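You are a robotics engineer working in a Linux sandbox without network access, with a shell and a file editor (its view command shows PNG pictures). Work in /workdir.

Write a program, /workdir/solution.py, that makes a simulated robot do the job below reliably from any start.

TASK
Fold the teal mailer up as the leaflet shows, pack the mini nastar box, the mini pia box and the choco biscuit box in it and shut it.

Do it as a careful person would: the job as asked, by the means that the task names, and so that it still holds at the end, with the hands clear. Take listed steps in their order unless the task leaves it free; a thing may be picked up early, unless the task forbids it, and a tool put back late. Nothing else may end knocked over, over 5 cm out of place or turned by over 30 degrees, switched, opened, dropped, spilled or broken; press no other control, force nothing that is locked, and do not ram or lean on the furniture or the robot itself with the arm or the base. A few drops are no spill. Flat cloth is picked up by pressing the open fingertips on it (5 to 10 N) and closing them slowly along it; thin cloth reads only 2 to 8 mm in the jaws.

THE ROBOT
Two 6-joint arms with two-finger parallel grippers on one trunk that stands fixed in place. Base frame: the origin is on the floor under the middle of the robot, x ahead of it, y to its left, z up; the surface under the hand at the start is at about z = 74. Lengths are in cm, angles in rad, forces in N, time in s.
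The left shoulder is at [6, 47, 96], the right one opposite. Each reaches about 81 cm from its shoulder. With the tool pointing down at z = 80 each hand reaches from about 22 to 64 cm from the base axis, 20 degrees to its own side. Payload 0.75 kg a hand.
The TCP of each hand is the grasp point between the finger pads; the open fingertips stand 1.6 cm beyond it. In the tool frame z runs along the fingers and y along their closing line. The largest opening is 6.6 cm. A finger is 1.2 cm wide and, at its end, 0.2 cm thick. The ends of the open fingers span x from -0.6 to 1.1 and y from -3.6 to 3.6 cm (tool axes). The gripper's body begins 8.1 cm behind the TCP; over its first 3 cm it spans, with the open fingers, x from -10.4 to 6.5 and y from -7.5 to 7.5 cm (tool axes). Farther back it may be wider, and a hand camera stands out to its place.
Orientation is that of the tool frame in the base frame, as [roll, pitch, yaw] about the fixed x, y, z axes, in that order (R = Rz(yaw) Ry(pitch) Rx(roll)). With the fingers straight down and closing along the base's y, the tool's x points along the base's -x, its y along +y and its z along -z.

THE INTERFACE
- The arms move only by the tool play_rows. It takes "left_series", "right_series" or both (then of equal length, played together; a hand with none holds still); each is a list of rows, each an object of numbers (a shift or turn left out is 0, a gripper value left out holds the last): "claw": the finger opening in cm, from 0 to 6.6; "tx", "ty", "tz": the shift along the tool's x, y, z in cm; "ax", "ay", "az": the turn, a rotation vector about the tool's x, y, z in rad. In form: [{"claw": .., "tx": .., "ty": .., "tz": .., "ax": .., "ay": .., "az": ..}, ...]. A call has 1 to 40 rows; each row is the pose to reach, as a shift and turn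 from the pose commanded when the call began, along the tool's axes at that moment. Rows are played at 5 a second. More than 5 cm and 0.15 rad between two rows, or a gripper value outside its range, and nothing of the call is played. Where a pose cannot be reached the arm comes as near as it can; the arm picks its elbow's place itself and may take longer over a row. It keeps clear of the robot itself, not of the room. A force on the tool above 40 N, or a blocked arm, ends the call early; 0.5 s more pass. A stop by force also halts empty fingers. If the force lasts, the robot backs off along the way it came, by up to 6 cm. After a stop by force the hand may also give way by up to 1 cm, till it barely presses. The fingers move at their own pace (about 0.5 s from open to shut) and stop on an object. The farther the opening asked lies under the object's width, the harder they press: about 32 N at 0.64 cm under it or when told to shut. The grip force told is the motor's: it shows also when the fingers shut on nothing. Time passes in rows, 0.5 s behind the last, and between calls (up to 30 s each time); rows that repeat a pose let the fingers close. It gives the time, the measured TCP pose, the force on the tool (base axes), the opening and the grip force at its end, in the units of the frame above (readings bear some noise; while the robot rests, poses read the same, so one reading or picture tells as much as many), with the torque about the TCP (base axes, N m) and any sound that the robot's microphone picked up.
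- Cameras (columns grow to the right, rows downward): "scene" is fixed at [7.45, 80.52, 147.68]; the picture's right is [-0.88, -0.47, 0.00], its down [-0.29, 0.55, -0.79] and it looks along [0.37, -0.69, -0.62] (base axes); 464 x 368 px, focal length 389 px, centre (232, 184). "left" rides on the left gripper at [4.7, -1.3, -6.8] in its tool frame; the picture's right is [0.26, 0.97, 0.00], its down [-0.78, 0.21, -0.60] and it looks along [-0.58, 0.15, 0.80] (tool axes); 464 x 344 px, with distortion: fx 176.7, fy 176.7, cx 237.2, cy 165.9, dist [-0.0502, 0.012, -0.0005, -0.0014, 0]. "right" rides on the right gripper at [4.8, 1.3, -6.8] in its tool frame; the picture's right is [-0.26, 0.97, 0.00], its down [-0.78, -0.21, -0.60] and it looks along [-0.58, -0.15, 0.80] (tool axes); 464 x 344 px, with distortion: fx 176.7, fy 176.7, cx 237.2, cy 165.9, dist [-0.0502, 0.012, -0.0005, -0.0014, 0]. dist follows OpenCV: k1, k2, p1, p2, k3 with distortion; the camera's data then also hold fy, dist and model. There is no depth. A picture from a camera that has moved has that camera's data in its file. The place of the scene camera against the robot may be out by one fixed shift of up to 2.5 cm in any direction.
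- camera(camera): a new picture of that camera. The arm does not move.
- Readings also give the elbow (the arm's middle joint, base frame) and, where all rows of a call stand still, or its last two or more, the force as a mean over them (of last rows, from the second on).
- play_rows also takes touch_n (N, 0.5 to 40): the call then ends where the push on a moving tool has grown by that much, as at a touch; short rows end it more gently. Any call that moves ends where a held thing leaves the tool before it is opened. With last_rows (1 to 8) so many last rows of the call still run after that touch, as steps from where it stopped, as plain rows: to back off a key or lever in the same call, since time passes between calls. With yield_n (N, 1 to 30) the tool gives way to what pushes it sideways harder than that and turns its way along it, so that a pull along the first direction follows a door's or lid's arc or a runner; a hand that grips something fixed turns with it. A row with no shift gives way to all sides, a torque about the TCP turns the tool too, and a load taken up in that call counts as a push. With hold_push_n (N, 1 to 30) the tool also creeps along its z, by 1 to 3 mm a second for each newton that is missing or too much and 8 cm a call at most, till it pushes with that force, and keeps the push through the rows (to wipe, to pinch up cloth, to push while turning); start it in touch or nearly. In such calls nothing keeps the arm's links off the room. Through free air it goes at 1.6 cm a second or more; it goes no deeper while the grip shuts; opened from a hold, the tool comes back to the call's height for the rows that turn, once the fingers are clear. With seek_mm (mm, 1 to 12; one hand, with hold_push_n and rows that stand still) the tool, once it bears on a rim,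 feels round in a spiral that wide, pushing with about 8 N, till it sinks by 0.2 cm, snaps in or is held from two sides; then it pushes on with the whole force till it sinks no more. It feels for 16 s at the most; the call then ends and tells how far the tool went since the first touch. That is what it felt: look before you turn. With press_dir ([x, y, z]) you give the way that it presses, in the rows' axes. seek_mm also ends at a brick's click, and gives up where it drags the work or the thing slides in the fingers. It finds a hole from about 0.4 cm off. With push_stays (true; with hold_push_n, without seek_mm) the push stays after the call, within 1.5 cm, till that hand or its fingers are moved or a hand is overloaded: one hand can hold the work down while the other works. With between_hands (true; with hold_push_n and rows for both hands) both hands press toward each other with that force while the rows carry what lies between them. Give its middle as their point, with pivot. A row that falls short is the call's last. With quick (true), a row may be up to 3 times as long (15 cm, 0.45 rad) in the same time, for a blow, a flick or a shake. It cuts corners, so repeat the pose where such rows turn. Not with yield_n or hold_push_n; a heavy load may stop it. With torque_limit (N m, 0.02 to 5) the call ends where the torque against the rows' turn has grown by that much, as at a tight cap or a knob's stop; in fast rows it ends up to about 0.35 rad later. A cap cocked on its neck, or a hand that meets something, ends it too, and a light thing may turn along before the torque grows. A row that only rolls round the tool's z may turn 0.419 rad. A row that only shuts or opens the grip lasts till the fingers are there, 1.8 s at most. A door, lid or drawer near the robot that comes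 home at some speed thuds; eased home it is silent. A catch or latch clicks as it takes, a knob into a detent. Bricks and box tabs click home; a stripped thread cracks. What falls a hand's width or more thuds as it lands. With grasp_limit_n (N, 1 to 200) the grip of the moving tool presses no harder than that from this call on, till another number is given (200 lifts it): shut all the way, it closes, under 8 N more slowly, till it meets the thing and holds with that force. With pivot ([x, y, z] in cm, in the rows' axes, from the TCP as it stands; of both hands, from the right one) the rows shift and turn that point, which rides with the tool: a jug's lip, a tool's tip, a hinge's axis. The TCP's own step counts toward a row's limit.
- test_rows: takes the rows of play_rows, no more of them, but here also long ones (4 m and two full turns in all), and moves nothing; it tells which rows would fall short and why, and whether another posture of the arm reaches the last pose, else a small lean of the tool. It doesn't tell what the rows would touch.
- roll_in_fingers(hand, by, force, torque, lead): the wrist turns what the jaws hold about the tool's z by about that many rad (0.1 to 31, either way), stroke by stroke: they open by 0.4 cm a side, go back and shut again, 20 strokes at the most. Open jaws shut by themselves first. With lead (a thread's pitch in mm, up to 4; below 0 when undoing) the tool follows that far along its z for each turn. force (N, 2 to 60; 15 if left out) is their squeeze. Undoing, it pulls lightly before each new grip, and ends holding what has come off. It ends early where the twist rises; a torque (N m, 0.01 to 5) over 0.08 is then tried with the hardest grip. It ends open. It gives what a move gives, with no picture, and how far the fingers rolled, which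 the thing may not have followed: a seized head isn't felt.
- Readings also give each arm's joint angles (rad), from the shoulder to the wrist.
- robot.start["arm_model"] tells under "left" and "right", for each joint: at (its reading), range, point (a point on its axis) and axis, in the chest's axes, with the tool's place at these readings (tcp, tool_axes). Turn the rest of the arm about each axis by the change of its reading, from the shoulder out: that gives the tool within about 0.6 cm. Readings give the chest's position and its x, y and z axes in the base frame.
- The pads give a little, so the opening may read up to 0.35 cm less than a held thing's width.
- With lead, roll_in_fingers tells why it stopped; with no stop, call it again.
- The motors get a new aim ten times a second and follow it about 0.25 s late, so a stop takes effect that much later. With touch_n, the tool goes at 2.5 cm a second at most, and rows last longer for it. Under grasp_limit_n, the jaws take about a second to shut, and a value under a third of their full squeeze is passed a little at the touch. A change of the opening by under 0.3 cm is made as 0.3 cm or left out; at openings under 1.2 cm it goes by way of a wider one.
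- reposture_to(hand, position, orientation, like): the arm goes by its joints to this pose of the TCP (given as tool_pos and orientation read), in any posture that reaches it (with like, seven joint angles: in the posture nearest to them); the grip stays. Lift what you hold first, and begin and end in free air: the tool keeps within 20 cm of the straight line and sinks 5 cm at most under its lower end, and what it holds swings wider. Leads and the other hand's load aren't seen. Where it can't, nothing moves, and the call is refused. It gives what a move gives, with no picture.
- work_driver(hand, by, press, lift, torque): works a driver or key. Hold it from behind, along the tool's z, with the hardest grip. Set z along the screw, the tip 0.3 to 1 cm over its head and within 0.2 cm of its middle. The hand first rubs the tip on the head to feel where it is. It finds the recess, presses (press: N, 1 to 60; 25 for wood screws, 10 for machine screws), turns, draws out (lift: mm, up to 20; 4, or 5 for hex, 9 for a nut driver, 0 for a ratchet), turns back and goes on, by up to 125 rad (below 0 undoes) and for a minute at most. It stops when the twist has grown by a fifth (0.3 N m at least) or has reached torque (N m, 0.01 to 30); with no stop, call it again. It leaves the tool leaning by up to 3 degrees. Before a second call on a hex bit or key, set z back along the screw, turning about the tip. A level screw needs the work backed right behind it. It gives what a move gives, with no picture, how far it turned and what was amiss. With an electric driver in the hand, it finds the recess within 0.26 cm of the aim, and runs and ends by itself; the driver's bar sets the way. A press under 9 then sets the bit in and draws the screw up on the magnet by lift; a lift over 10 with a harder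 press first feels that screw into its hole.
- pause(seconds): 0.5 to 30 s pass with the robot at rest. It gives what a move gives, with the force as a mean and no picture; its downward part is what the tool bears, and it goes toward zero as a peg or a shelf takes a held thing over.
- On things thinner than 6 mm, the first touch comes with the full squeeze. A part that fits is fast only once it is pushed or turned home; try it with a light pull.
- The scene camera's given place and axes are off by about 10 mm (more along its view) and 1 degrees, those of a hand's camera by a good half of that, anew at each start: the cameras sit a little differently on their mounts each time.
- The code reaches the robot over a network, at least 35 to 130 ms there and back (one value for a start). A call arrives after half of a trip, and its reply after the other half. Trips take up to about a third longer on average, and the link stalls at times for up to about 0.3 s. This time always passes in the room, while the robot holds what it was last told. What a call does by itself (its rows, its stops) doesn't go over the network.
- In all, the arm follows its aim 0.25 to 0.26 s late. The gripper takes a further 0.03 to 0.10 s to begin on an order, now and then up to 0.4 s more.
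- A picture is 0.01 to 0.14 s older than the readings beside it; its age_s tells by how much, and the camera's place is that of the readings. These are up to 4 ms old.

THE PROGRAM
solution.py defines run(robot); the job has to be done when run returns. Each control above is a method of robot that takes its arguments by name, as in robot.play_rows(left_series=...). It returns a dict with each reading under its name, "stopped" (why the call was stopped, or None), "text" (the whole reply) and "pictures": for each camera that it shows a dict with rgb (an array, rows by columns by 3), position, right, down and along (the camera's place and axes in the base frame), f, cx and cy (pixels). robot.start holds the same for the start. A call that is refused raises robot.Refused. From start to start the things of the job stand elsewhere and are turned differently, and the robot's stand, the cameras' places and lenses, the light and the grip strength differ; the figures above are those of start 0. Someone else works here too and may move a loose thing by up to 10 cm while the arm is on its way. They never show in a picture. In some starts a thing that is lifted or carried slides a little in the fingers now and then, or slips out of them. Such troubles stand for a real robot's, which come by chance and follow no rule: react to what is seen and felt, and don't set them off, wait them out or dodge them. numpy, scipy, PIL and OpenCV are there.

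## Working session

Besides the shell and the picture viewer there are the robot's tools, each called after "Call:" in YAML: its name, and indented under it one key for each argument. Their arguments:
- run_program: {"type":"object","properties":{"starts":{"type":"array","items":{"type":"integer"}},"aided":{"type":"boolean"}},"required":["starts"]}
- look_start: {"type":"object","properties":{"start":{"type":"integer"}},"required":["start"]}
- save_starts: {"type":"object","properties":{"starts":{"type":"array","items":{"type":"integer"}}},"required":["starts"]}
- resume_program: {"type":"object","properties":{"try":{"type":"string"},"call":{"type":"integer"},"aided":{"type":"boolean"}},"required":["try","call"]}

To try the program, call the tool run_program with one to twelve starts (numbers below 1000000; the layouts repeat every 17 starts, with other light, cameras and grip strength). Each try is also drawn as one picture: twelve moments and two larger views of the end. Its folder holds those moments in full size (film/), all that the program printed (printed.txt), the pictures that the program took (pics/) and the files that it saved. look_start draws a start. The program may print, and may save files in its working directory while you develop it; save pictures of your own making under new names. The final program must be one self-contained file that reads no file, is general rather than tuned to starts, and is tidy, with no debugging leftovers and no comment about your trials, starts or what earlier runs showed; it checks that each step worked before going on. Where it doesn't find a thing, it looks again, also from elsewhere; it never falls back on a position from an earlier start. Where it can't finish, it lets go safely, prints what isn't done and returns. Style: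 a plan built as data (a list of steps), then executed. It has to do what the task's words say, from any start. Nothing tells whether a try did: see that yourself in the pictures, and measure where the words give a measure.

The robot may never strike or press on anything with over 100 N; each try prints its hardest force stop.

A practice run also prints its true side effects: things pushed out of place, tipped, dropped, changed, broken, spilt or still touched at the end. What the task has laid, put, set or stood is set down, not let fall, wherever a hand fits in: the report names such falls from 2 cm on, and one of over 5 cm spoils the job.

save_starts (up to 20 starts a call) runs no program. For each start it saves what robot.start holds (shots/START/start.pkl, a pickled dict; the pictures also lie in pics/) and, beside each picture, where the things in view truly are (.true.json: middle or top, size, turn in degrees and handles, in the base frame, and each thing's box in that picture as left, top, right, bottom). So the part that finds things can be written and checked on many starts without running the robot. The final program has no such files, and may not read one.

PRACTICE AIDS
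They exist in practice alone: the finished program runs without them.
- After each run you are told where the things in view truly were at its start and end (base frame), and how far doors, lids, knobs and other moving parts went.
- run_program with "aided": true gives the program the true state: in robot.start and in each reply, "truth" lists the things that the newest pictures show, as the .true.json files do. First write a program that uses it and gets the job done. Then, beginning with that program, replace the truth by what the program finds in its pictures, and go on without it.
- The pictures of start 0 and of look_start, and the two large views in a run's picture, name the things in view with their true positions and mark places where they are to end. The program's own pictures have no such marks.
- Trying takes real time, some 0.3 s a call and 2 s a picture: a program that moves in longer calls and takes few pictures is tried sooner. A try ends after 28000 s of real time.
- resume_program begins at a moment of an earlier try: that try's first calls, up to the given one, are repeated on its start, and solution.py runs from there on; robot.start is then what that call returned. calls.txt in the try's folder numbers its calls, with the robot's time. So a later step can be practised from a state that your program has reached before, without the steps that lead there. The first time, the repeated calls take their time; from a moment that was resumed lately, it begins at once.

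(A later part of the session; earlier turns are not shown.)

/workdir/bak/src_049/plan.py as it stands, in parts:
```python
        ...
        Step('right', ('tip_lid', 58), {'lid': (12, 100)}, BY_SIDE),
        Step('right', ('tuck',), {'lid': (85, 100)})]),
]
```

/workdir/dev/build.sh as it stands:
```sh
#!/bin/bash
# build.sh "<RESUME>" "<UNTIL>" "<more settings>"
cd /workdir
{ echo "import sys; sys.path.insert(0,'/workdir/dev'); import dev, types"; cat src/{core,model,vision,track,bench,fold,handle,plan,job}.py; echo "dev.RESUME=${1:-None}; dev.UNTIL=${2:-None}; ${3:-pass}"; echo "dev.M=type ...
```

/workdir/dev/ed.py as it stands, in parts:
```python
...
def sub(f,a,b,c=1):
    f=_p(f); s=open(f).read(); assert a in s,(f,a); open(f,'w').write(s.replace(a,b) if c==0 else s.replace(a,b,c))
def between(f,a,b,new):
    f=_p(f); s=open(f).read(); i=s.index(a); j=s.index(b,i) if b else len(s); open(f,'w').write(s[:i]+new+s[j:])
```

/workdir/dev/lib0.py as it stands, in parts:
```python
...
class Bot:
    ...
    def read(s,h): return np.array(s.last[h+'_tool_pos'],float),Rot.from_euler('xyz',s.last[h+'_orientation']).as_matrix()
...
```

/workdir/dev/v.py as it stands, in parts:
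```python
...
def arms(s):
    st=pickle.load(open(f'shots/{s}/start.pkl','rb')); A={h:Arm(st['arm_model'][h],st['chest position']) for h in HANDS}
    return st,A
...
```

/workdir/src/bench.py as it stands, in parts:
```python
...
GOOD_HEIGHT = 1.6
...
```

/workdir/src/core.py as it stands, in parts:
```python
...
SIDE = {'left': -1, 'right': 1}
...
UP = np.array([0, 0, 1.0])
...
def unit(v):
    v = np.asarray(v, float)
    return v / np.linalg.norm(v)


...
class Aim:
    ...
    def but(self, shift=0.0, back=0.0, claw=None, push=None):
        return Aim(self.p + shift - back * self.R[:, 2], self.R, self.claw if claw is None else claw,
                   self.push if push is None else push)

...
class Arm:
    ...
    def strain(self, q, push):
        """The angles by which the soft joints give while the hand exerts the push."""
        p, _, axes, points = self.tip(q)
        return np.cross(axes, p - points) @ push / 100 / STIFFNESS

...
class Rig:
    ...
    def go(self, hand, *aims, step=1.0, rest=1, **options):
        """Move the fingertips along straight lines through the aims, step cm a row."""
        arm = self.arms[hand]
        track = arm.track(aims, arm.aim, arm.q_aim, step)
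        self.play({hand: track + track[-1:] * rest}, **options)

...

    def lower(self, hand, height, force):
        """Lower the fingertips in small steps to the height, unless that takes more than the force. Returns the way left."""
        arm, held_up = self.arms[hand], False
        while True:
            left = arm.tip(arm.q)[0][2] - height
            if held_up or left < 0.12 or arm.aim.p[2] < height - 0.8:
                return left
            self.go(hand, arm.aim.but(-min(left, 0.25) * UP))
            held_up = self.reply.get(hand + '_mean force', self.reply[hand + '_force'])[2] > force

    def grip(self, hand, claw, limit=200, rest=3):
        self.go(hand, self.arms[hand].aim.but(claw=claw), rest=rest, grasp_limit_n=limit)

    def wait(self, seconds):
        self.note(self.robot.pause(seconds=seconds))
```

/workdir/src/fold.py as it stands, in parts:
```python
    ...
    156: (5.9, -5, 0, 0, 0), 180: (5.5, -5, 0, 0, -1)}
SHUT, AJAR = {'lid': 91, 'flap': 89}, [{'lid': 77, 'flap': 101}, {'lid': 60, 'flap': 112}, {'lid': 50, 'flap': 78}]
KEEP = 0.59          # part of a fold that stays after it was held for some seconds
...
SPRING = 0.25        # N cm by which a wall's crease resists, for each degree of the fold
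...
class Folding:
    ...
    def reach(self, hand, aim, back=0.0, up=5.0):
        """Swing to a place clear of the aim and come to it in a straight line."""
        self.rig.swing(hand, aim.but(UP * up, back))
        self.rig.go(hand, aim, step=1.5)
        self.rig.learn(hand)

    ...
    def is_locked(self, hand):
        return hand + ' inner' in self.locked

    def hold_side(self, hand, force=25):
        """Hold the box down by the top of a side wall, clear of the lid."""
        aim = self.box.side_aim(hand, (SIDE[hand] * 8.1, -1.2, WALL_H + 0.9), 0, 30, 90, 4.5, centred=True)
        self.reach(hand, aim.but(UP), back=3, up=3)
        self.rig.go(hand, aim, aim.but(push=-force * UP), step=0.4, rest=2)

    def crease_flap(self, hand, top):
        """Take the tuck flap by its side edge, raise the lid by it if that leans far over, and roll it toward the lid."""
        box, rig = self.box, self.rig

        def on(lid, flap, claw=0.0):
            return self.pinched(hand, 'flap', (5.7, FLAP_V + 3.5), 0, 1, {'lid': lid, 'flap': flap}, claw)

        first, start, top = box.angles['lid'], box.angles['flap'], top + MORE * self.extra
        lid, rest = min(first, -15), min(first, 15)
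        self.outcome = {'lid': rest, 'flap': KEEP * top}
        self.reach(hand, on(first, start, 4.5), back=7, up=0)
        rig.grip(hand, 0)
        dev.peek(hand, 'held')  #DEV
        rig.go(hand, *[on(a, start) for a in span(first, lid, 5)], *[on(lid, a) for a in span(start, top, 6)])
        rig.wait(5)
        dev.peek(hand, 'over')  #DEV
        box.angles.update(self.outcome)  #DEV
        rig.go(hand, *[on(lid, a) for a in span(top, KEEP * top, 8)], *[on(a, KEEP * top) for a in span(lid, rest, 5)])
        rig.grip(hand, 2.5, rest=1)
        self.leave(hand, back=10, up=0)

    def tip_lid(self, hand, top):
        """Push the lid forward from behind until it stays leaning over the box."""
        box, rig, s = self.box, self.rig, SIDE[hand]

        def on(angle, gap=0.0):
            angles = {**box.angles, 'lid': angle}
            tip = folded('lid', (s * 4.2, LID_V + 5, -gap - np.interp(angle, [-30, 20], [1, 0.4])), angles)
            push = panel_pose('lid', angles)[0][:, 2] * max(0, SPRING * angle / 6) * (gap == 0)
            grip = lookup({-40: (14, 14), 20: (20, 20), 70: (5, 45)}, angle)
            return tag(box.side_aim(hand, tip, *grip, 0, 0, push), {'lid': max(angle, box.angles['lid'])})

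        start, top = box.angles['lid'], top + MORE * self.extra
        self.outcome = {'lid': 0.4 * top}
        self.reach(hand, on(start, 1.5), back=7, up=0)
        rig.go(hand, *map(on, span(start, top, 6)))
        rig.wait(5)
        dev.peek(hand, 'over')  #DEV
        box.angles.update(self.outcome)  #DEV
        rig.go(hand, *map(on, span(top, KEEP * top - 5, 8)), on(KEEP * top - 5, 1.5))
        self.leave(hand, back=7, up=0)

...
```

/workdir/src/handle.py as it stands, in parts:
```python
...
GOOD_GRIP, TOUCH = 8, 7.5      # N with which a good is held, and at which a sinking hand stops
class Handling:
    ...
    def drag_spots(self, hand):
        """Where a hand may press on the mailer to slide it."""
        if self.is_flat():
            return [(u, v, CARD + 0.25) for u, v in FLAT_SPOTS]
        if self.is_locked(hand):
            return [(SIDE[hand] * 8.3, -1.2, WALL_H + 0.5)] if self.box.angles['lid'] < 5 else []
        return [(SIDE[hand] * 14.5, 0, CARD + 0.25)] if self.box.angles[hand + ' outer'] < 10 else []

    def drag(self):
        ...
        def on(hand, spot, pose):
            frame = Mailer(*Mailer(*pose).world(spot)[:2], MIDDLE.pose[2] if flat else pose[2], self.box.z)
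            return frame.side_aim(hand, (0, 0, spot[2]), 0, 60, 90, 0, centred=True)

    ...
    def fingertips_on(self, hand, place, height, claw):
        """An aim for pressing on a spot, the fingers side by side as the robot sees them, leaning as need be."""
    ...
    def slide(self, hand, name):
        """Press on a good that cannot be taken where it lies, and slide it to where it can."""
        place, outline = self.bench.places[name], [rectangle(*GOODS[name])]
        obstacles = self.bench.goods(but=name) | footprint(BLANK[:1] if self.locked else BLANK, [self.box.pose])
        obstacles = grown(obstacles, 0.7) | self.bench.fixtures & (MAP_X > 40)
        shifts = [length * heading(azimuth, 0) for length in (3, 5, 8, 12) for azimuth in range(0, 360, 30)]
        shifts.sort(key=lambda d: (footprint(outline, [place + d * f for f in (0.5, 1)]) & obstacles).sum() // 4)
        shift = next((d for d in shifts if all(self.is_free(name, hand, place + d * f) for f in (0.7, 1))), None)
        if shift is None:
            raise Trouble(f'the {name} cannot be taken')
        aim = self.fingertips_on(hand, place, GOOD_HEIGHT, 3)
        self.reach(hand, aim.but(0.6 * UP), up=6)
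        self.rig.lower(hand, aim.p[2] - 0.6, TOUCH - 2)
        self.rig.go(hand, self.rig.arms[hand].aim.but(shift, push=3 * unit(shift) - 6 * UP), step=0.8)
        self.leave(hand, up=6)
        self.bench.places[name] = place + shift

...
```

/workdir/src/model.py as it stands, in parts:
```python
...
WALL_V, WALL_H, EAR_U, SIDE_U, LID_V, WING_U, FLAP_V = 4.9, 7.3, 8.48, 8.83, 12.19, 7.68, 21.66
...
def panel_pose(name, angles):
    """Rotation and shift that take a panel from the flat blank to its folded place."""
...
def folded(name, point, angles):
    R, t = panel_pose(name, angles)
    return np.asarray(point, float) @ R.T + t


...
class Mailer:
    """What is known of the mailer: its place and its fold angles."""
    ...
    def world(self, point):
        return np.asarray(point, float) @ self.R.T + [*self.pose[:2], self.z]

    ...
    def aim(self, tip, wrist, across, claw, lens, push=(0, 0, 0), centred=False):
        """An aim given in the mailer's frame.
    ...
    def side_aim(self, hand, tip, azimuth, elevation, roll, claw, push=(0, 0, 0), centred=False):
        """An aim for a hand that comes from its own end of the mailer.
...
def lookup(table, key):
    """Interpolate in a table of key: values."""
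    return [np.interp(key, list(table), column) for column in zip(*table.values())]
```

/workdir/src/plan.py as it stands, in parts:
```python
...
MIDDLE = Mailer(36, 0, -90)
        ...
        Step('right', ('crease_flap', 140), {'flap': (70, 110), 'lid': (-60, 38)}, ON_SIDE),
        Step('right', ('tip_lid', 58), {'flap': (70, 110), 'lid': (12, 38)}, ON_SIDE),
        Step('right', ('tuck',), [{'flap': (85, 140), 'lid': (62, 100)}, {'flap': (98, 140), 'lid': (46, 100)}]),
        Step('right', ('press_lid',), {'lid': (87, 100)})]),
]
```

```bash
cd /workdir && cat dev/ed.py && python3 - <<'E'
exec(open('dev/ed.py').read())
between('core','    def lower(self','    def grip(self','''    def lower(self, hand, height, force):
        """Lower the fingertips in small steps to the height, unless that takes more than the force. Returns the way left."""
        arm, held_up = self.arms[hand], False
        while True:
            left = arm.tip(arm.q)[0][2] - height
            if held_up or left < 0.12 or arm.aim.p[2] < height - 0.8:
                return left
            give = arm.tip(arm.q + arm.strain(arm.q, force * UP))[0][2] - height - left
            self.go(hand, arm.aim.but(-min(left, 0.25, max(give, 0.06)) * UP))
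            held_up = self.bearing(hand) > force

    def bearing(self, hand):
        """The force that holds the hand up."""
        return self.reply.get(hand + '_mean force', self.reply[hand + '_force'])[2]

''')
sub('handle','''        aim = self.fingertips_on(hand, place, GOOD_HEIGHT, 3)
        self.reach(hand, aim.but(0.6 * UP), up=6)
        self.rig.lower(hand, aim.p[2] - 0.6, TOUCH - 2)
        self.rig.go(hand, self.rig.arms[hand].aim.but(shift, push=3 * unit(shift) - 6 * UP), step=0.8)
''','''        rig, aim = self.rig, self.fingertips_on(hand, place, GOOD_HEIGHT, 3)
        self.reach(hand, aim.but(0.6 * UP), up=6)
        rig.lower(hand, aim.p[2] - 0.6, TOUCH)
        push = 0.0
        for _ in range(round(np.linalg.norm(shift))):
            push += 0.6 * (TOUCH + 1 - rig.bearing(hand))
            rig.go(hand, rig.arms[hand].aim.but(unit(shift), push=3 * unit(shift) - push * UP))
''')
sub('plan',"{'lid': (87, 100)}","{'lid': (85, 100)}")
sub('fold','''            tip = folded('lid', (s * 4.2, LID_V + 5, -gap - np.interp(angle, [-30, 20], [1, 0.4])), angles)
            push = panel_pose('lid', angles)[0][:, 2] * max(0, SPRING * angle / 6) * (gap == 0)
            grip = lookup({-40: (14, 14), 20: (20, 20), 70: (5, 45)}, angle)
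''','''            u, lever, width, *grip = lookup(LID_GRIP, angle)
            tip = folded('lid', (s * u, LID_V + lever, -gap - width), angles)
            push = panel_pose('lid', angles)[0][:, 2] * max(0, SPRING * angle / lever) * (gap == 0)
''')
sub('fold','''SHUT, AJAR =''','''LID_GRIP = {         # angle of the lid: the finger's u, its distance from the hinge and from the card, azimuth, elevation
    -40: (4.2, 5, 1, 14, 14), -20: (3, 7.5, 0.9, 18, 16), 20: (1, 8, 0.4, 22, 20), 70: (0, 8, 0.4, 5, 45)}
SHUT, AJAR =''')
E
cat dev/dr.sh; cat dev/cn.sh; dev/cn.sh 070_start81 | tail -4; dev/cn.sh 070_start80 | head -4
```

```text
def _p(f): return f if '.' in f else f'/workdir/src/{f}.py'
def sub(f,a,b,c=1):
    f=_p(f); s=open(f).read(); assert a in s,(f,a); open(f,'w').write(s.replace(a,b) if c==0 else s.replace(a,b,c))
def between(f,a,b,new):
    f=_p(f); s=open(f).read(); i=s.index(a); j=s.index(b,i) if b else len(s); open(f,'w').write(s[:i]+new+s[j:])
#!/bin/bash
cd /workdir; python3 dev/dry.py | grep -v -E '^   (width|good|dwell)' | awk '/^- /{h=$0;next}{if(h!=""){print h;h=""};print}' | awk '{k=$0; gsub(/[-0-9.@ ]/,"",k)} k!=p{print} {p=k}' | cut -c1-150
#!/bin/bash
# call numbers of the checkpoints of a run
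d=$(ls -d /workdir/runs/* | grep "/${1:-}" | tail -1)
python3 - "$d" <<'P'
import sys,re
d=sys.argv[1]; calls=[]
for l in open(d+'/calls.txt'):
    m=re.match(r'\s*(\d+)\D+?([\d.]+) s',l)
    if m: calls.append((int(m[1]),float(m[2]),l))
out=[]
for l in open(d+'/log.txt'):
    if l.startswith('=='):
        n,t=l[3:].rsplit(' at ',1); c=[k for k,s,_ in calls if abs(s-float(t))<.11]
        if c:
            k=c[0]
            while any(a==k+1 and 'camera' in b for a,_,b in calls): k+=1
            out.append(f'{n}:{k}')
print(d.split('/')[-1],' | '.join(out))
P
070_start81 find the things:3 | make room:42 | lay the blank square and measure it:122 | keep the room free:186 | raise the front wall:186 | stand the back wall up:200 | stand the front wall up:278 | bring the box within easy reach:292 | fold the right back ear in:311 | fold the right front ear in:325 | fold the left back ear in:334 | fold the left front ear in:353 | roll the left side wall over the ears:362 | roll the right side wall over the ears:403 | pack the mini nastar box:454 | pack the mini pia box:524 | pack the choco biscuit box:580 | fold the tuck flap:666 | fold the right wing in:681 | fold the left wing in:690 | shut the lid:709 | end:780
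070_start80 find the things:3 | make room:42 | lay the blank square and measure it:169 | keep the room free:218 | raise the front wall:218 | stand the back wall up:232 | stand the front wall up:292 | bring the box within easy reach:306 | fold the right back ear in:306 | fold the right front ear in:324 | fold the left back ear in:333 | fold the left front ear in:352 | roll the left side wall over the ears:361 | roll the right side wall over the ears:402 | pack the mini nastar box:453 | pack the mini pia box:520 | pack the choco biscuit box:582 | fold the tuck flap:635 | fold the right wing in:650 | fold the left wing in:659 | shut the lid:678 | end:738
```

```bash
cd /workdir && dev/build.sh && dev/dr.sh | awk '/tip_lid/{f=1} f' | head -20; cp -r src /tmp/src_new; cp bak/src_070/fold.py src/fold.py; dev/build.sh; echo OLD; dev/dr.sh | awk '/tip_lid/{f=1} f' | head -20; cp /tmp/src_new/fold.py src/fold.py
```

```text
OLD
```

```bash
cd /workdir && dev/build.sh && dev/dr.sh 2>&1 | tail -30; cat dev/dry.py | head -60
```

```text
   CLOSE r [ 8.5 -0.4  1.4] 9 body-right inner:0.1@0 body-lid:0.5@4
   CLOSE r [ 8.5 -0.4  1. ] 7 body-lid:0.3@4 body-right inner:0.1@0 body-right wing:0.4@4
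   CLOSE r [ 8.5 -0.4  2. ] 4 body-right inner:0.1@2
   CLOSE r [ 8.5 -0.4  1.4] 11 body-right inner:0.0@4 body-lid:0.5@6
   CLOSE r [ 8.5 -0.4  1. ] 9 body-lid:0.3@6 body-right inner:0.1@0 body-right wing:0.4@6
   CLOSE r [ 8.5 -0.4  2. ] 4 body-right inner:0.1@2
   CLOSE r [ 8.5 -0.4  1.4] 13 body-right inner:0.0@6 body-lid:0.5@8
   CLOSE r [ 8.5 -0.4  1. ] 11 body-lid:0.3@8 body-right inner:0.1@0 body-right wing:0.4@8
   CLOSE r [ 8.5 -0.4  2. ] 4 body-right inner:0.1@2
- None pack mini nastar box 
   places [28. 36.  0.] [ 34. -40. 120.] [ 58. -28.  90.]
   carry left [ 28.  36. 180.] 0 (array([ 37.3,  -1. , -90. ]), 2.45) 0
   places [28. 36.  0.] [ 34. -40. 120.] [ 58. -28.  90.]
- None pack mini pia box 
   places None [ 34. -40. 120.] [ 58. -28.  90.]
   carry right [ 34. -40. 120.] 0 (array([ 37.3,  -1. , -90. ]), 2.95) 180
   places None [ 34. -40. 120.] [ 58. -28.  90.]
- None pack choco biscuit box 
   places None None [ 58. -28.  90.]
   carry right [ 58. -28.  90.] 0 (array([ 37.3,  -1. , -90. ]), 4.55) 180
   places None None [ 58. -28.  90.]
- right crease_flap 140 
   CLOSE r [ 5.7 12.7 17.8] 6 other-left outer:0.5@0 other-left top:0.5@0 other-left inner:0.5@0
- right crease_tab wing 158 
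   CLOSE r [ 4.4  6.3 11.8] 17 other-left outer:0.5@0 other-left top:0.5@0 other-left inner:0.5@0
- left crease_tab wing 158 
   CLOSE l [-4.4  6.2 11.8] 17 other-right inner:0.5@0
- right tuck 
   lean 0.3
 dry time 1346.5000000000055
"""dry run: S=layout [W=x,y,yaw] python3 dev/dry.py"""
import sys,pickle,runpy,os,glob,numpy as np
os.chdir('/workdir'); sys.path[:0]=['/workdir','/workdir/dev']; import rect,dev
g=runpy.run_path('/workdir/solution.py'); S=int(os.environ.get('S',5)); M=dev.M
class Fake:
    Refused=KeyboardInterrupt
    def __init__(s):
        s.start=pickle.load(open(f'/workdir/shots/{S}/start.pkl','rb')); s.r=dict(s.start); s.r['text']=''; s.r['stopped']=None; s.T=rect.truth(S)
    def dry(s,rig):
        for h,a in rig.arms.items():
            q=np.zeros(7); q[M.JOINTS]=a.q_aim; s.r[h+'_joint angles']=q; s.r[h+'_gripper_width']=a.aim.claw
    def play_rows(s,**k):
        s.r['clock']+=.5+.2*len(k.get('left_series',k.get('right_series'))); return dict(s.r)
    def camera(s,camera): return s.start
    def pause(s,seconds): s.r['clock']+=seconds; return dict(s.r)
def survey(self):
    V=[self.picture(c) for c in('scene','left','right')]; t=self.robot.T['teal mailer']; b=M.Mailer(*t['centre'][:2],t['yaw']); B=M.Belief(self.rig.arms,b)
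    for v in V: B.absorb(v)
    for v in V: B.place(v)
    self.bench=M.Bench(V,b); self.bench.unseen=(M.MAP_Y<-58)|(M.MAP_Y>56); self.bench.fixtures=M.footprint([M.rectangle(42,19.3)],[dev.LEAF or (75,40,-90)]); b.pose=np.array([*t['centre'][:2],t['yaw']],float); b.z=74.; b.angles={n:0. for n in b.angles}
    self.box=b; self.belief=B; B.absorb=B.touch=lambda *a,**k:True
    for a in self.rig.arms.values(): a.calibrate(np.zeros(6))
    for n in M.GOODS: t=self.robot.T.get(n,dict(centre=[40,-40],yaw=0)); self.bench.places[n]=np.array([*t['centre'][:2],t['yaw']],float)
    self.bench.find=lambda n,*a,**k:self.bench.places[n]
    for h in M.HANDS: self.retire(h)
    self.tour(M.MIDDLE,M.SURVEY); self.workplaces=[np.array(eval(os.environ['W']),float)]*2 if 'W' in os.environ else self.choose_workplaces(); dev.log('workplace',*self.workplaces)
M.Job.survey=survey; M.Rig.learn=lambda *a:0; dev.checkpoint=lambda n:dev.log('==',n)
D='/tmp/dry'+os.environ.get('D',''); os.makedirs(D,exist_ok=True); [os.remove(f) for f in glob.glob(D+'/*.png')]; f=Fake(); dev.LEAF=pickle.load(open('dev/leaflets.pkl','rb')).get(S); os.chdir(D); dev.DRY=True; dev.QUIET=True; dev.save=lambda:0; g['run'](f)
print(''.join(l for l in open('log.txt') if not l.startswith('==')),'dry time',f.r['clock'])
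pickle.dump(dev.CLOUD,open('cloud.pkl','wb'))
```

```bash
cd /workdir && cat dev/drall.sh; time dev/drall.sh 2>&1 | cut -c1-220 | tail -40
```

```text
#!/bin/bash
cd /workdir; export OMP_NUM_THREADS=1 OPENBLAS_NUM_THREADS=1
echo ${@:-$(seq 0 16)} | tr ' ' '\n' | xargs -P2 -I{} sh -c 'S={} D=_{} TH=0.3 python3 dev/dry.py > /tmp/dr_{}.txt 2>&1'
for s in ${@:-$(seq 0 16)}; do echo "#$s $(grep -E '^workplace' /tmp/dr_$s.txt | tr -s ' ') carries $(grep -c carry /tmp/dr_$s.txt) drags $(grep -c 'None drag' /tmp/dr_$s.txt) $(grep -E 'TROUBLE|Error|dry time' /tmp/dr_$s.txt| tr '\n' ' ' | cut -c1-120)"; grep CLOSE /tmp/dr_$s.txt | grep -v 'inner:0' | cut -c1-110; done
#0 workplace [ 37.3 -1. -90. ] [ 37.3 -1. -90. ] carries 5 drags 1  dry time 1284.2000000000007 
#1 workplace [ 37.3 -9. -95. ] [ 37.3 -1. -90. ] carries 6 drags 2  dry time 1379.0000000000075 
   CLOSE r [6.5 0.6 0.5] 19 body-right wing:0.1@16
#2 workplace [ 37.3 -1. -90. ] [ 35. -3. -85.] carries 5 drags 2  dry time 1353.3000000000047 
   CLOSE l [-15.8   9.9   7.9] 14 leaf:-0.8@13
   CLOSE l [-9.9  8.4  3.4] 7 leaf:-0.9@0
   CLOSE l [-11.1  -7.9   3.5] 7 stand:0.3@6
   CLOSE l [-18.3  10.4  12.2] 17 leaf:-0.1@16
   CLOSE l [-11.7   9.    9.4] 6 leaf:-0.5@2
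#3 workplace [ 37.3 -1. -90. ] [ 37.3 -1. -90. ] carries 6 drags 1  dry time 1335.300000000005 
#4 workplace [ 37.3 -9. -95. ] [ 37.3 -1. -90. ] carries 6 drags 2  dry time 1375.800000000007 
   CLOSE r [6.5 0.6 0.5] 19 body-right wing:0.1@16
#5 workplace [ 37.3 -1. -90. ] [ 37.3 -1. -90. ] carries 6 drags 1  dry time 1346.5000000000055 
#6 workplace [ 37.3 -1. -90. ] [ 37.3 -1. -90. ] carries 5 drags 1  dry time 1295.4000000000012 
#7 workplace [ 37.3 -7. -95. ] [ 37.3 -1. -90. ] carries 5 drags 2  dry time 1362.700000000006 
   CLOSE r [8.5 0.7 0.5] 13 body-right wing:0.1@8
#8 workplace [ 37.3 -1. -90. ] [ 37.3 -1. -90. ] carries 5 drags 2  dry time 1352.0000000000048 
   CLOSE r [-7.8 16.1  0.5] 51 hands:-0.4@48
#9 workplace [ 37.3 -1. -90. ] [ 37.3 -1. -90. ] carries 6 drags 1  dry time 1338.500000000005 
#10 workplace [ 37.3 -1. -95. ] [ 37.3 -1. -90. ] carries 5 drags 1  dry time 1295.2000000000012 
#11 workplace [ 37.3 -11. -90. ] [ 37.3 -1. -90. ] carries 6 drags 2  dry time 1343.9000000000053 
   CLOSE r [ 4.5 -0.   0.5] 19 body-right wing:0.1@16 body-lid:0.3@16
#12 workplace [ 37.3 -1. -90. ] [ 37.3 -1. -90. ] carries 6 drags 1  dry time 1344.2000000000048 
#13 workplace [ 37.3 -7. -95. ] [ 35.7 -2.5 -90. ] carries 5 drags 2  dry time 1320.7000000000032 
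#14 workplace [ 37.3 -1. -90. ] [ 37.3 -1. -90. ] carries 5 drags 1  dry time 1288.8000000000009 
#15 workplace [ 37.3 -1. -90. ] [ 37.3 -1. -90. ] carries 5 drags 1  dry time 1282.4000000000008 
#16 workplace [ 37.3 -1. -90. ] [ 37.3 -1. -90. ] carries 6 drags 1  dry time 1315.500000000004 
real	4m27.393s
user	8m22.996s
sys	0m2.630s
```

```bash
cd /workdir && dev/cn.sh 070_start75 | tr '|' '\n' | tail -2; dev/cn.sh 061_start55 | tr '|' '\n' | tail -2;  dev/cn.sh 061_start57 | tr '|' '\n' | tail -2; dev/build.sh "('070_start81','shut the lid')" None "dev.PEEK={'over'}"
```

```text
 shut the lid:657 
 end:741
 shut the lid:663 
 end:732
 shut the lid:617 
 end:694
```

Call:
resume_program:
  try: "070_start81"
  call: 709
  aided: true

```text
start 81: the program ran to its end; ended at 1700 s after 147 calls; force stops 0; side effects: none; picture: runs/071_start81/film.png
truly, at the start (base frame, cm): teal mailer middle [26.4, -14.9, 74.1], turned -100.0 degrees; mini nastar box middle [35.5, 30.3, 74.8], turned 95.0 degrees; teal mailer inside top [26.8, -15.0, 74.3], turned -100.0 degrees; mini pia box middle [32.7, -45.2, 74.8], turned -31.0 degrees; choco biscuit box middle [45.5, -32.1, 74.8], turned -122.0 degrees; teal mailer left outer wall middle [28.5, -2.6, 74.1], turned to -0.0 degrees (shut 90.0, open 0.0); teal mailer left wall top middle [29.2, 1.4, 74.1], turned to 0.0 degrees (shut 90.0, open 0.0); teal mailer left inner wall middle [29.9, 5.2, 74.1], turned to 0.0 degrees (shut 90.0, open 0.0); teal mailer left back ear middle [36.5, -5.8, 74.1], turned to 0.0 degrees (shut 90.0, open 0.0); teal mailer left front ear middle [19.9, -2.9, 74.1], turned to -0.0 degrees (shut 90.0, open 0.0); teal mailer back wall middle [34.8, -16.4, 74.1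], turned to -0.0 degrees (shut 90.0, open 0.0); teal mailer front wall middle [18.0, -13.4, 74.1], turned to -0.0 degrees (shut 90.0, open 0.0); teal mailer right back ear middle [32.8, -26.8, 74.1], turned to 0.0 degrees (shut 90.0, open 0.0); teal mailer left lid wing middle [44.7, -7.6, 74.1], turned to 0.0 degrees (shut 90.0, open 0.0); teal mailer right wall top middle [23.5, -31.1, 74.1], turned to 0.0 degrees (shut 90.0, open 0.0); teal mailer right inner wall middle [22.9, -35.0, 74.1], turned to 0.0 degrees (shut 90.0, open 0.0)
truly, at the end (base frame, cm): teal mailer middle [30.9, 0.0, 74.1], turned -139.0 degrees; mini nastar box middle [31.3, -0.1, 75.1], turned 42.0 degrees; teal mailer inside top [31.2, -0.3, 74.3], turned -139.0 degrees; mini pia box middle [31.2, -0.1, 76.7], turned 39.0 degrees; choco biscuit box middle [31.0, -0.3, 78.3], turned -140.0 degrees; teal mailer left lid wing middle [37.9, 3.3, 86.0], turned to 95.9 degrees (shut 90.0, open 0.0); teal mailer left wall top middle [37.4, 5.6, 81.4], turned to 94.1 degrees (shut 90.0, open 0.0); teal mailer right lid wing middle [26.6, -6.4, 86.0], turned to 95.2 degrees (shut 90.0, open 0.0); teal mailer right wall top middle [24.5, -5.5, 81.4], turned to 93.6 degrees (shut 90.0, open 0.0); teal mailer left outer wall middle [37.6, 5.8, 77.8], turned to 89.7 degrees (shut 90.0, open 0.0); teal mailer right outer wall middle [24.2, -5.8, 77.8], turned to 89.6 degrees (shut 90.0, open 0.0); teal mailer left inner wall middle [37.1, 5.3, 77.8], turned to 85.3 degrees (shut 90.0, open 0.0); teal mailer right inner wall middle [24.7, -5.3, 77.8], turned to 85.8 degrees (shut 90.0, open 0.0); leaflet middle [61.1, 29.6, 87.3], turned -81.0 degrees; teal mailer tuck flap middle [31.7, -0.9, 91.3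], turned to 80.0 degrees (shut 90.0, open 0.0); teal mailer lid middle [33.9, -3.5, 86.2], turned to 1.8 degrees (shut 90.0, open 0.0)
truly, parts that move: teal mailer left outer wall turns from 90 (shut) to 0 (open) degrees: -0 at the start, -0 to 90.5 on the way, 89.7 at the end; teal mailer left wall top turns from 90 (shut) to 0 (open) degrees: 0 at the start, -0.1 to 98.1 on the way, 94.1 at the end; teal mailer left inner wall turns from 90 (shut) to 0 (open) degrees: 0 at the start, 0 to 109.9 on the way, 85.3 at the end; teal mailer left back ear turns from 90 (shut) to 0 (open) degrees: 0 at the start, -68.3 to 160 on the way, 89.4 at the end; teal mailer left front ear turns from 90 (shut) to 0 (open) degrees: -0 at the start, -36.3 to 164.3 on the way, 89.4 at the end; teal mailer back wall turns from 90 (shut) to 0 (open) degrees: -0 at the start, -0 to 96.3 on the way, 90.5 at the end; teal mailer front wall turns from 90 (shut) to 0 (open) degrees: -0 at the start, -0 to 150.6 on the way, 89.6 at the end; teal mailer right back ear turns from 90 (shut) to 0 (open) degrees: 0 at the start, -68.3 to 160.9 on the way, 89.4 at the end
In the move tip_lid, the right hand cannot reach [ 29. -12.  92.].
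In the move tip_lid, the right hand cannot reach [ 31. -12.  92.].
In the move drag, the hands cannot slide the mailer.
In the move tip_lid, the right hand cannot reach [ 31. -12.  91.].
In the move drag, the hands cannot slide the mailer.
In the move tip_lid, the right hand cannot reach [ 31. -12.  91.].
In the move drag, the hands cannot slide the mailer.
In the move tip_lid, the right hand cannot reach [ 31. -12.  91.].
In the move drag, the hands cannot slide the mailer.
In the move tip_lid, the right hand cannot reach [ 31. -12.  91.].
Could not shut the lid: it did not work in 8 tries. Not done: shut the lid
```

```bash
cd /workdir && cut -c1-130 runs/071_start81/log.txt | head -48
```

```text
== shut the lid at 1456.6
- right tip_lid 58 
1459 r [8.4 -1.6 5.7] e -0.08 0.25 -0.03 F 3 -1 0 w 0.87 
1460 r [8.4 -1.6 5.7] e -0.13 0.26 -0.03 F -1 1 -0 w 3.97 
1461 r [8.4 -4.1 12.0] e 0.44 -0.09 -0.16 F 1 1 -4 w 3.97 
1469 r [21.0 -3.0 15.0] e -0.26 0.02 0.48 F -2 7 -4 w 6.58 
  see 0.75 334 lid=-39 flap=81 lw=106 rw=101 [ 36.2  -4.  -91. ] [ 0.1  0.1 -0. ] !lw=96 !rw=95
1472 l [-10.7 -1.2 13.7] e -0.17 0.14 -0.15 F -5 -5 1 w 4.49 
1474 l [-8.1 -1.2 9.2] e -0.11 0.04 -0.10 F -5 -5 3 w 4.49 
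1477 l [-8.1 -1.2 8.2] e 0.33 -0.13 -0.28 F 1 -2 22 w 4.49 
  see 0.78 324 lid=-38 flap=80 lw=104 rw=101 [ 36.2  -3.8 -90.7] [0.1 0.2 0.3] !lw=96 !rw=95
1480 r [10.7 11.9 11.6] e -0.17 -0.14 -0.19 F 3 -7 3 w 0.0 
1481 r [4.1 10.2 9.9] e -0.09 0.08 -0.23 F 4 -8 4 w 0.0 
1486 r [0.2 -1.6 12.1] e 0.60 1.04 0.01 F -4 9 -2 w 0.0 
  peek r over back=91 flap=80 lbe=89 lfe=89 li=84 lo=90 lt=96 lw=104 lid=31 rt=94 rw=95 [  32.8   -3.9 -107.9] tilt 1
1494 r [0.8 2.8 15.4] e 0.09 -0.05 0.04 F 3 -8 1 w 0.0 
1496 r [6.8 4.8 18.3] e 0.21 0.10 -0.17 F -3 8 -3 w 0.0 
1498 r [21.0 -3.0 15.0] e 0.05 -0.00 0.29 F -1 5 -2 w 6.61 
  see 0.91 282 lid=5 flap=80 lw=104 rw=102 [  32.9   -3.7 -106.9] [0.1 0.2 0.9] !lw=97 !rw=95
- right tip_lid 58 1
1500 r [8.0 8.7 17.6] e 0.03 0.04 -0.14 F 4 -4 3 w 0.0 
1502 r [1.7 6.4 15.4] e -0.06 -0.01 -0.07 F 5 -3 4 w 0.0 
1505 r [0.2 -1.9 11.7] e 0.73 1.99 -0.49 F 5 6 -4 w 0.0 
  peek r over back=91 flap=80 front=90 lbe=89 lfe=89 li=84 lo=90 lt=95 lw=100 lid=22 rw=95 [  29.2   -0.9 -139.1] 
1513 r [0.8 2.5 15.3] e 0.14 0.03 -0.04 F 1 -3 -2 w 0.0 
1515 r [6.8 4.4 18.4] e 0.07 -0.14 -0.13 F -4 4 -4 w 0.0 
1517 r [21.0 -3.0 15.0] e -0.07 -0.10 0.20 F -2 5 -1 w 6.58 
   no fit right {'n': 160, 'clear': np.int64(68), 'found': np.int64(6), 'rms': np.float64(0.27765735557147686), 'wobble': array([-
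  see 1.05 191 lid=7 flap=78 lw=104 rw=102 [  29.3   -0.7 -139.3] [ 0.1  0.2 -0.1] !lw=98 !rw=95
- right tip_lid 58 2
   RECOVER the right hand cannot reach [ 29. -12.  92.]
1518 r [18.7 13.4 15.0] e 0.23 -0.18 0.17 F -1 -2 1 w 6.58 
1520 r [22.6 15.9 19.7] e 0.05 -0.03 -0.17 F -1 -2 -4 w 6.58 
1521 r [22.6 15.9 19.7] e 0.15 -0.08 -0.12 F -2 -2 -5 w 6.58 
1530 r [21.0 -3.0 15.0] e -0.82 7.17 -1.27 F 2 5 1 w 6.58 
1531 r [21.0 -3.0 15.0] e -0.47 0.52 -0.14 F 2 4 2 w 6.58 
1534 l [-7.5 0.2 8.2] e 0.70 0.01 -0.28 F 1 -1 0 w 5.31 
1535 l [-11.0 -3.7 12.2] e -0.01 0.15 0.04 F -1 7 -4 w 5.31 
1536 l [-11.0 -3.7 14.1] e 0.01 0.07 0.14 F -0 2 -5 w 5.31 
1541 l [-21.0 -3.0 15.0] e 0.24 -0.13 -0.02 F 6 -12 1 w 6.61 
  see 0.85 326 lid=6 flap=78 lw=103 rw=102 [  30.5    0.  -137.8] [-0.1  0.4  0.9] !lw=96 !rw=95
- right tip_lid 58 3
1545 l [-10.7 -1.2 13.7] e -0.00 0.16 -0.34 F -4 10 -3 w 4.49 
1547 l [-8.1 -1.2 9.2] e 0.11 0.07 0.17 F -2 2 3 w 4.49 
1550 l [-8.1 -1.2 8.2] e 0.59 0.08 -0.28 F 2 -3 24 w 4.49 
  see 1.09 329 lid=5 flap=78 lw=102 rw=101 [  30.7    0.1 -137.3] [0.1 0.4 1.5] !lw=96 !rw=95
   RECOVER the right hand cannot reach [ 31. -12.  92.]
1551 r [22.4 -4.0 15.0] e -0.30 0.16 -0.21 F 1 3 -2 w 6.58 
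```

```bash
cd /workdir && for d in runs/070_* runs/061_* runs/059_* runs/058_* runs/057_*; do echo -n "${d:5} "; awk '/== shut the lid/{f=1} f' $d/log.txt | awk '/l \[-8.1 -1.2 8.2\]/&&!a{a=1; printf "%s | ", $0; next} a==1&&/see/{a=2; match($0,/\[.*\]/); printf "%s | ", substr($0,RSTART,RLENGTH); next} a==2&&/see/{a=3; match($0,/\[[^]]*\]/); printf "%s %s", $4, substr($0,RSTART,RLENGTH)}' | sed 's/l \[-8.1 -1.2 8.2\]//; s/  */ /g'; echo; done | grep '|'
```

```text
070_start56 1450 e 0.23 -0.18 -0.26 F 0 -0 22 w 4.49 | [ 38.5 0.1 -90. ] [1.3 0.3 0. ] | lid=21 [ 38.3 -0.1 -90.7]
070_start62 1372 e 0.27 -0.28 -0.14 F 2 2 22 w 4.45 | [ 37.2 -1.1 -87.4] [ 0.3 0.6 -0.6] | lid=25 [ 36.9 -1.2 -87.9]
070_start75 1414 e 0.40 -0.22 -0.29 F 2 1 21 w 4.49 | [ 38. -1.2 -89.1] [-0.2 0.4 -0.1] | flap=79 [ 35.8 -1.7 -99.9]
070_start76 1525 e 0.35 -0.23 -0.10 F -0 -2 23 w 4.48 | [ 37.1 -1.2 -88.3] [ 0.2 0.7 -0. ] | lid=25 [ 37.1 -1.2 -88.7]
070_start77 1445 e 0.23 -0.09 -0.21 F 0 -1 24 w 4.48 | [ 37.2 -0.9 -89.3] [0.6 0.4 0.7] | lid=21 [ 37.1 -0.9 -89.8]
070_start78 1328 e 0.30 -0.18 -0.21 F -3 -3 23 w 4.49 | [ 38.3 -1.5 -93.2] [0.1 0.5 0.7] | lid=17 [ 37.9 -1.6 -97.8]
070_start80 1406 e 0.26 -0.06 -0.13 F -0 -2 23 w 4.5 | [ 37.1 -1.8 -87.5] [-0.3 0.1 -0.5] | lid=25 [ 37. -2. -87.9]
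070_start81 1478 e 0.27 -0.19 -0.29 F 0 -1 22 w 4.49 | [ 36.2 -3.9 -90.8] [0.1 0.2 0.1] | lid=7 [ 34.3 -4.1 -100.3]
061_start55 1414 e 0.35 -0.19 -0.12 F 2 1 22 w 4.51 | [ 37.6 -0.8 -91.4] [-0.2 0.1 -0.2] | flap=81 [ 35.5 -0.7 -102.8]
061_start57 1323 e 0.38 -0.07 -0.23 F 1 -1 22 w 4.51 | [ 36.8 -1.7 -88.1] [-0.1 0.1 -0.1] | lid=-4 [ 34.2 -1.9 -100.8]
061_start59 1481 e 0.36 -0.22 -0.19 F 1 -0 22 w 4.5 | [ 36.6 -1.1 -86.6] [0. 0.6 0.2] | lid=24 [ 36.5 -1.1 -87. ]
059_start52 1289 e 0.36 -0.32 -0.21 F -0 -2 23 w 4.5 | [ 37.6 -1.8 -92. ] [ 0.5 0.3 -0.1] | lid=23 [ 37.5 -1.9 -92.5]
059_start58 1588 e 0.22 -0.16 -0.05 F -1 -4 23 w 4.51 | [ 37.7 -1.3 -89.8] [-0.2 0.3 0.1] | lid=22 [ 37.6 -1.5 -90.5]
059_start61 1143 e 0.39 -0.08 -0.23 F 2 1 22 w 4.5 | [ 38.3 -1.4 -93.9] [0.3 0.6 0.9] | lid=17 [ 37.7 -1.6 -97.3]
059_start64 1302 e 0.33 -0.17 -0.11 F -1 -3 22 w 4.49 | [ 36.1 -2.4 -90.3] [ 0. 0.3 -0.3] | lid=20 [ 36. -2.7 -90.5]
059_start65 1208 e 0.33 -0.17 -0.17 F -0 -1 24 w 4.48 | [ 37.1 -0.7 -89.8] [0. 0.2 0.2] | lid=22 [ 37. -0.9 -90.7]
059_start66 1232 e 0.28 -0.20 -0.19 F 1 1 22 w 4.5 | [ 37.5 -0.2 -89.5] [ 0.2 -0.2 -1.7] | lid=21 [ 37.5 -0.3 -90.6]
059_start67 1238 e 0.23 -0.08 -0.04 F 3 2 22 w 4.49 | [ 36.3 -1.5 -86.7] [ 0.2 0.1 -0.6] | lid=22 [ 36.2 -1.5 -87.3]
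059_start70 1340 e 0.36 -0.17 -0.06 F 1 0 24 w 4.49 | [ 35.4 -2.3 -82.9] [-0. 0.3 0.2] | flap=80 [ 32.8 -2.2 -99.4]
058_start34 1212 e 0.28 -0.19 -0.12 F -1 -3 24 w 4.51 | [ 37.3 -1.9 -89. ] [0.4 0.2 0.1] | lid=24 [ 37.1 -1.9 -89.7]
058_start43 1238 e 0.44 -0.32 -0.26 F 1 -0 22 w 4.52 | [ 37.9 -0.7 -89.8] [0.4 0.6 0.9] | lid=-4 [ 35.6 -0.6 -104.2]
058_start46 1238 e 0.13 -0.01 -0.13 F -2 -2 24 w 4.49 | [ 37.3 -1. -87.3] [-0.1 0.1 -0.4] | lid=23 [ 37.2 -1. -87.5]
058_start48 1322 e 0.31 -0.18 -0.20 F 0 -0 22 w 4.5 | [ 38. -0.8 -90.3] [ 0.2 0.2 -0.1] | lid=-4 [ 35.4 -0.4 -104. ]
058_start49 1143 e 0.36 -0.10 -0.12 F 1 1 24 w 4.51 | [ 37.8 0.1 -89. ] [ 0.2 -0.3 -1.1] | lid=-3 [ 35.6 0.2 -100.1]
058_start53 1245 e 0.26 -0.06 -0.09 F 2 -1 21 w 4.51 | [ 35.6 -1.9 -88.4] [0. 0.3 0.8] | lid=22 [ 35.6 -2. -88.9]
057_start37 1232 e 0.19 -0.20 -0.14 F -1 -2 19 w 4.5 | [ 37.5 -2.1 -85.8] [ 0.5 -0.1 -0.7] | lid=7 [ 36.3 -2.4 -92.9]
057_start38 1282 e 0.33 0.01 -0.07 F 0 -1 17 w 4.45 | [ 37.9 -0.9 -90.4] [-0.1 0.3 -0.4] | lid=21 [ 37.8 -1. -90.8]
057_start39 1201 e 0.23 -0.21 -0.11 F -1 -2 17 w 4.51 | [ 38.3 -0.4 -88.2] [1.1 0.1 0.1] | lid=19 [ 37.9 -0.7 -92.2]
057_start40 1209 e 0.37 -0.11 -0.16 F -0 -2 18 w 4.49 | [ 37.3 -0.1 -88.7] [-0.2 0.1 0.2] | lid=17 [ 36.9 -0.4 -92.8]
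057_start42 1309 e 0.33 -0.10 -0.12 F -1 -2 18 w 4.49 | [ 37.6 -0.9 -85.4] [0.1 0.6 0.6] | lid=13 [ 37.1 -1.2 -90.8]
```

```bash
cd /workdir && python3 - <<'E'
exec(open('dev/ed.py').read())
between('fold','    def hold_side(self','    def crease_flap','''    def hold_side(self, hand):
        """Hold the box down by the top of a side wall, clear of the lid's wing."""
        aim = self.box.side_aim(hand, (SIDE[hand] * 8.6, -1.2, WALL_H + 0.9), 0, 23, 90, 4.5, centred=True)
        self.reach(hand, aim.but(UP), back=3, up=3)
        self.rig.go(hand, aim, aim.but(push=-22 * UP), step=0.4, rest=2)

''')
sub('handle','''            return [(SIDE[hand] * 8.3, -1.2, WALL_H + 0.5)] if self.box.angles['lid'] < 5 else []''','''            return [(SIDE[hand] * 8.3, -1.2, WALL_H + 0.8)]''')
sub('handle','''            frame = Mailer(*Mailer(*pose).world(spot)[:2], MIDDLE.pose[2] if flat else pose[2], self.box.z)
            return frame.side_aim(hand, (0, 0, spot[2]), 0, 60, 90, 0, centred=True)''','''            on_wall = self.is_locked(hand)
            frame = Mailer(*Mailer(*pose).world(spot)[:2], MIDDLE.pose[2] if flat or on_wall else pose[2], self.box.z)
            return frame.side_aim(hand, (0, 0, spot[2]), 0, 30 if on_wall else 60, 90, 0, centred=True)''')
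E
dev/build.sh "('070_start81','shut the lid')" None "dev.PEEK={'over'}"
```

```text
(no output)
```

Call:
resume_program:
  try: "070_start81"
  call: 709
  aided: true

```text
start 81: the program ran to its end; ended at 1540 s after 36 calls; force stops 0; side effects: none; picture: runs/072_start81/film.png
truly, at the start (base frame, cm): teal mailer middle [26.4, -14.9, 74.1], turned -100.0 degrees; mini nastar box middle [35.5, 30.3, 74.8], turned 95.0 degrees; teal mailer inside top [26.8, -15.0, 74.3], turned -100.0 degrees; mini pia box middle [32.7, -45.2, 74.8], turned -31.0 degrees; choco biscuit box middle [45.5, -32.1, 74.8], turned -122.0 degrees; teal mailer left outer wall middle [28.5, -2.6, 74.1], turned to -0.0 degrees (shut 90.0, open 0.0); teal mailer left wall top middle [29.2, 1.4, 74.1], turned to 0.0 degrees (shut 90.0, open 0.0); teal mailer left inner wall middle [29.9, 5.2, 74.1], turned to 0.0 degrees (shut 90.0, open 0.0); teal mailer left back ear middle [36.5, -5.8, 74.1], turned to 0.0 degrees (shut 90.0, open 0.0); teal mailer left front ear middle [19.9, -2.9, 74.1], turned to -0.0 degrees (shut 90.0, open 0.0); teal mailer back wall middle [34.8, -16.4, 74.1], turned to -0.0 degrees (shut 90.0, open 0.0); teal mailer front wall middle [18.0, -13.4, 74.1], turned to -0.0 degrees (shut 90.0, open 0.0); teal mailer right back ear middle [32.8, -26.8, 74.1], turned to 0.0 degrees (shut 90.0, open 0.0); teal mailer left lid wing middle [44.7, -7.6, 74.1], turned to 0.0 degrees (shut 90.0, open 0.0); teal mailer right wall top middle [23.5, -31.1, 74.1], turned to 0.0 degrees (shut 90.0, open 0.0); teal mailer right inner wall middle [22.9, -35.0, 74.1], turned to 0.0 degrees (shut 90.0, open 0.0)
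truly, at the end (base frame, cm): teal mailer middle [37.0, -4.4, 74.1], turned -90.0 degrees; mini pia box middle [37.1, -4.2, 76.7], turned 88.0 degrees; choco biscuit box middle [37.2, -4.6, 78.3], turned -91.0 degrees; teal mailer right wall top middle [37.0, -12.9, 81.4], turned to 93.6 degrees (shut 90.0, open 0.0); teal mailer left wall top middle [37.1, 4.1, 81.4], turned to 93.8 degrees (shut 90.0, open 0.0); teal mailer right outer wall middle [37.0, -13.3, 77.8], turned to 89.6 degrees (shut 90.0, open 0.0); teal mailer left outer wall middle [37.1, 4.4, 77.8], turned to 89.7 degrees (shut 90.0, open 0.0); teal mailer right inner wall middle [37.0, -12.6, 77.8], turned to 85.8 degrees (shut 90.0, open 0.0); teal mailer right lid wing middle [37.3, -11.9, 78.6], turned to 95.4 degrees (shut 90.0, open 0.0); teal mailer left inner wall middle [37.1, 3.7, 77.8], turned to 85.6 degrees (shut 90.0, open 0.0); teal mailer left lid wing middle [37.3, 3.0, 78.6], turned to 95.8 degrees (shut 90.0, open 0.0); teal mailer lid middle [37.1, -4.4, 81.2], turned to 91.4 degrees (shut 90.0, open 0.0); teal mailer front wall middle [32.1, -4.4, 77.8], turned to 89.3 degrees (shut 90.0, open 0.0); teal mailer tuck flap middle [32.4, -4.4, 77.7], turned to 88.2 degrees (shut 90.0, open 0.0); leaflet middle [61.1, 29.6, 87.3], turned -81.0 degrees
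truly, parts that move: teal mailer left outer wall turns from 90 (shut) to 0 (open) degrees: -0 at the start, -0 to 90.3 on the way, 89.7 at the end; teal mailer left wall top turns from 90 (shut) to 0 (open) degrees: 0 at the start, 0 to 93.9 on the way, 93.8 at the end; teal mailer left inner wall turns from 90 (shut) to 0 (open) degrees: 0 at the start, 0 to 85.6 on the way, 85.6 at the end; teal mailer left back ear turns from 90 (shut) to 0 (open) degrees: 0 at the start, 0 to 89.4 on the way, 89.4 at the end; teal mailer left front ear turns from 90 (shut) to 0 (open) degrees: -0 at the start, -0 to 89.4 on the way, 89.4 at the end; teal mailer back wall turns from 90 (shut) to 0 (open) degrees: -0 at the start, -0 to 91.1 on the way, 91 at the end; teal mailer front wall turns from 90 (shut) to 0 (open) degrees: -0 at the start, -0 to 90.4 on the way, 89.3 at the end; teal mailer right back ear turns from 90 (shut) to 0 (open) degrees: 0 at the start, 0 to 0 on the way, 0 at the end
The mailer is folded, packed and shut.
```

```bash
cd /workdir && cut -c1-130 runs/072_start81/log.txt | head -48 | tail -41
```

```text
== shut the lid at 1456.6
- right tip_lid 58 
1459 r [8.4 -1.6 5.7] e -0.11 0.23 -0.04 F 3 -1 0 w 0.87 
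1460 r [8.4 -1.6 5.7] e -0.11 0.25 -0.02 F -1 0 -0 w 3.97 
1461 r [8.4 -4.1 12.0] e 0.17 0.00 0.12 F -4 3 -2 w 3.97 
1469 r [21.0 -3.0 15.0] e -0.32 -0.07 0.45 F -2 5 -3 w 6.58 
  see 0.73 332 lid=-39 flap=81 lw=106 rw=101 [ 36.2  -4.  -91. ] [0.1 0.1 0. ] !lw=96 !rw=95
1474 l [-11.4 -1.2 13.4] e -0.12 0.07 0.01 F -3 -4 2 w 4.49 
1475 l [-8.6 -1.2 9.2] e -0.15 0.12 -0.16 F -4 -5 4 w 4.49 
1478 l [-8.6 -1.2 8.2] e 0.08 -0.01 -0.23 F -4 -3 22 w 4.49 
  see 0.83 336 lid=-39 flap=81 lw=105 rw=101 [ 36.2  -4.  -90.9] [0.1 0.1 0.1] !lw=96 !rw=95
1481 r [10.7 11.8 11.4] e -0.03 -0.10 -0.12 F 2 -7 3 w 0.0 
1482 r [4.2 10.2 9.7] e -0.11 0.14 -0.19 F 4 -8 4 w 0.0 
1488 r [0.2 -1.6 12.1] e 0.17 0.15 -0.23 F -3 6 0 w 0.0 
  peek r over back=91 flap=80 front=90 li=86 lo=90 lt=94 lw=96 lid=57 ri=86 ro=90 rt=94 rw=95 [ 36.1  -4.1 -91. ] 
1496 r [0.8 2.8 15.4] e 0.05 -0.06 -0.07 F 4 -8 2 w 0.0 
1497 r [6.8 4.8 18.3] e 0.15 0.05 -0.20 F -4 8 -4 w 0.0 
1499 r [21.0 -3.0 15.0] e 0.08 -0.05 0.31 F -2 6 -2 w 6.61 
  see 0.88 313 lid=29 flap=79 lw=105 rw=101 [ 36.2  -4.1 -91.1] [ 0.1 -0.  -0.1] !lw=96 !rw=95
- right tuck 
1502 l [-8.8 -1.2 8.2] e 0.15 0.00 -0.14 F -4 -4 3 w 4.49 
1504 l [-13.4 -1.2 12.2] e 0.04 0.10 0.07 F 4 5 -5 w 4.49 
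1508 l [-21.0 -3.0 15.0] e 0.11 -0.01 0.16 F 3 7 -3 w 6.61 
  see 0.90 307 lid=29 flap=79 lw=105 rw=101 [ 36.2  -4.1 -90.9] [ 0.1 -0.   0.2] !lw=96 !rw=95
   lean 0.3
1512 r [1.3 -0.1 17.7] e 0.02 -0.21 -0.38 F 7 -8 -1 w 6.61 
1514 r [1.3 -0.1 14.7] e -0.23 0.01 -0.15 F -1 0 4 w 6.61 
1514 r [1.0 -0.4 13.8] e 0.06 0.18 -0.15 F -1 2 4 w 6.61 
1515 r [1.0 -0.6 13.9] e 0.22 0.21 -0.25 F -0 1 -2 w 6.61 
1516 r [0.8 -0.6 14.0] e 0.16 0.09 -0.22 F 3 -1 -1 w 6.61 
1519 r [1.0 0.4 12.6] e -0.10 -0.23 -0.05 F -7 5 0 w 3.6 
1522 r [1.0 -1.3 10.2] e 0.04 0.19 0.64 F -1 1 5 w 3.54 
1524 r [0.8 -3.1 9.5] e 0.43 0.28 -0.25 F 4 -1 3 w 6.06 
1526 r [0.9 -3.9 7.2] e 0.54 0.39 -0.10 F 6 -5 10 w 6.03 
1528 r [0.9 -3.9 7.2] e 0.53 0.39 -0.15 F 7 -6 22 w 6.03 
1535 r [0.9 -3.9 15.2] e 0.56 0.51 -0.11 F 0 0 -4 w 6.03 
1540 r [21.0 -3.0 15.0] e -0.10 -0.06 0.32 F -2 5 -3 w 6.61 
  see 0.83 240 lid=92 flap=87 lw=105 rw=101 [ 37.1  -4.3 -90.1] [0.1 0.1 0. ] !lw=96 !rw=95
== end at 1539.5
```

```bash
cd /workdir && python3 - <<'E'
exec(open('dev/ed.py').read())
sub('fold',"self.outcome = {'lid': 0.4 * top}","self.outcome = {'lid': 0.48 * top}")
sub('plan',"('tip_lid', 58)","('tip_lid', 55)")
E
dev/cn.sh 071_start81; tail -2 runs/071_start81/calls.txt; dev/build.sh "('071_start81','shut the lid','end')" None "dev.PEEK={'over'}"
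```

```text
071_start81 shut the lid:709 | end:856
855 1698.4 s play_rows
856 1699.5 s play_rows
```

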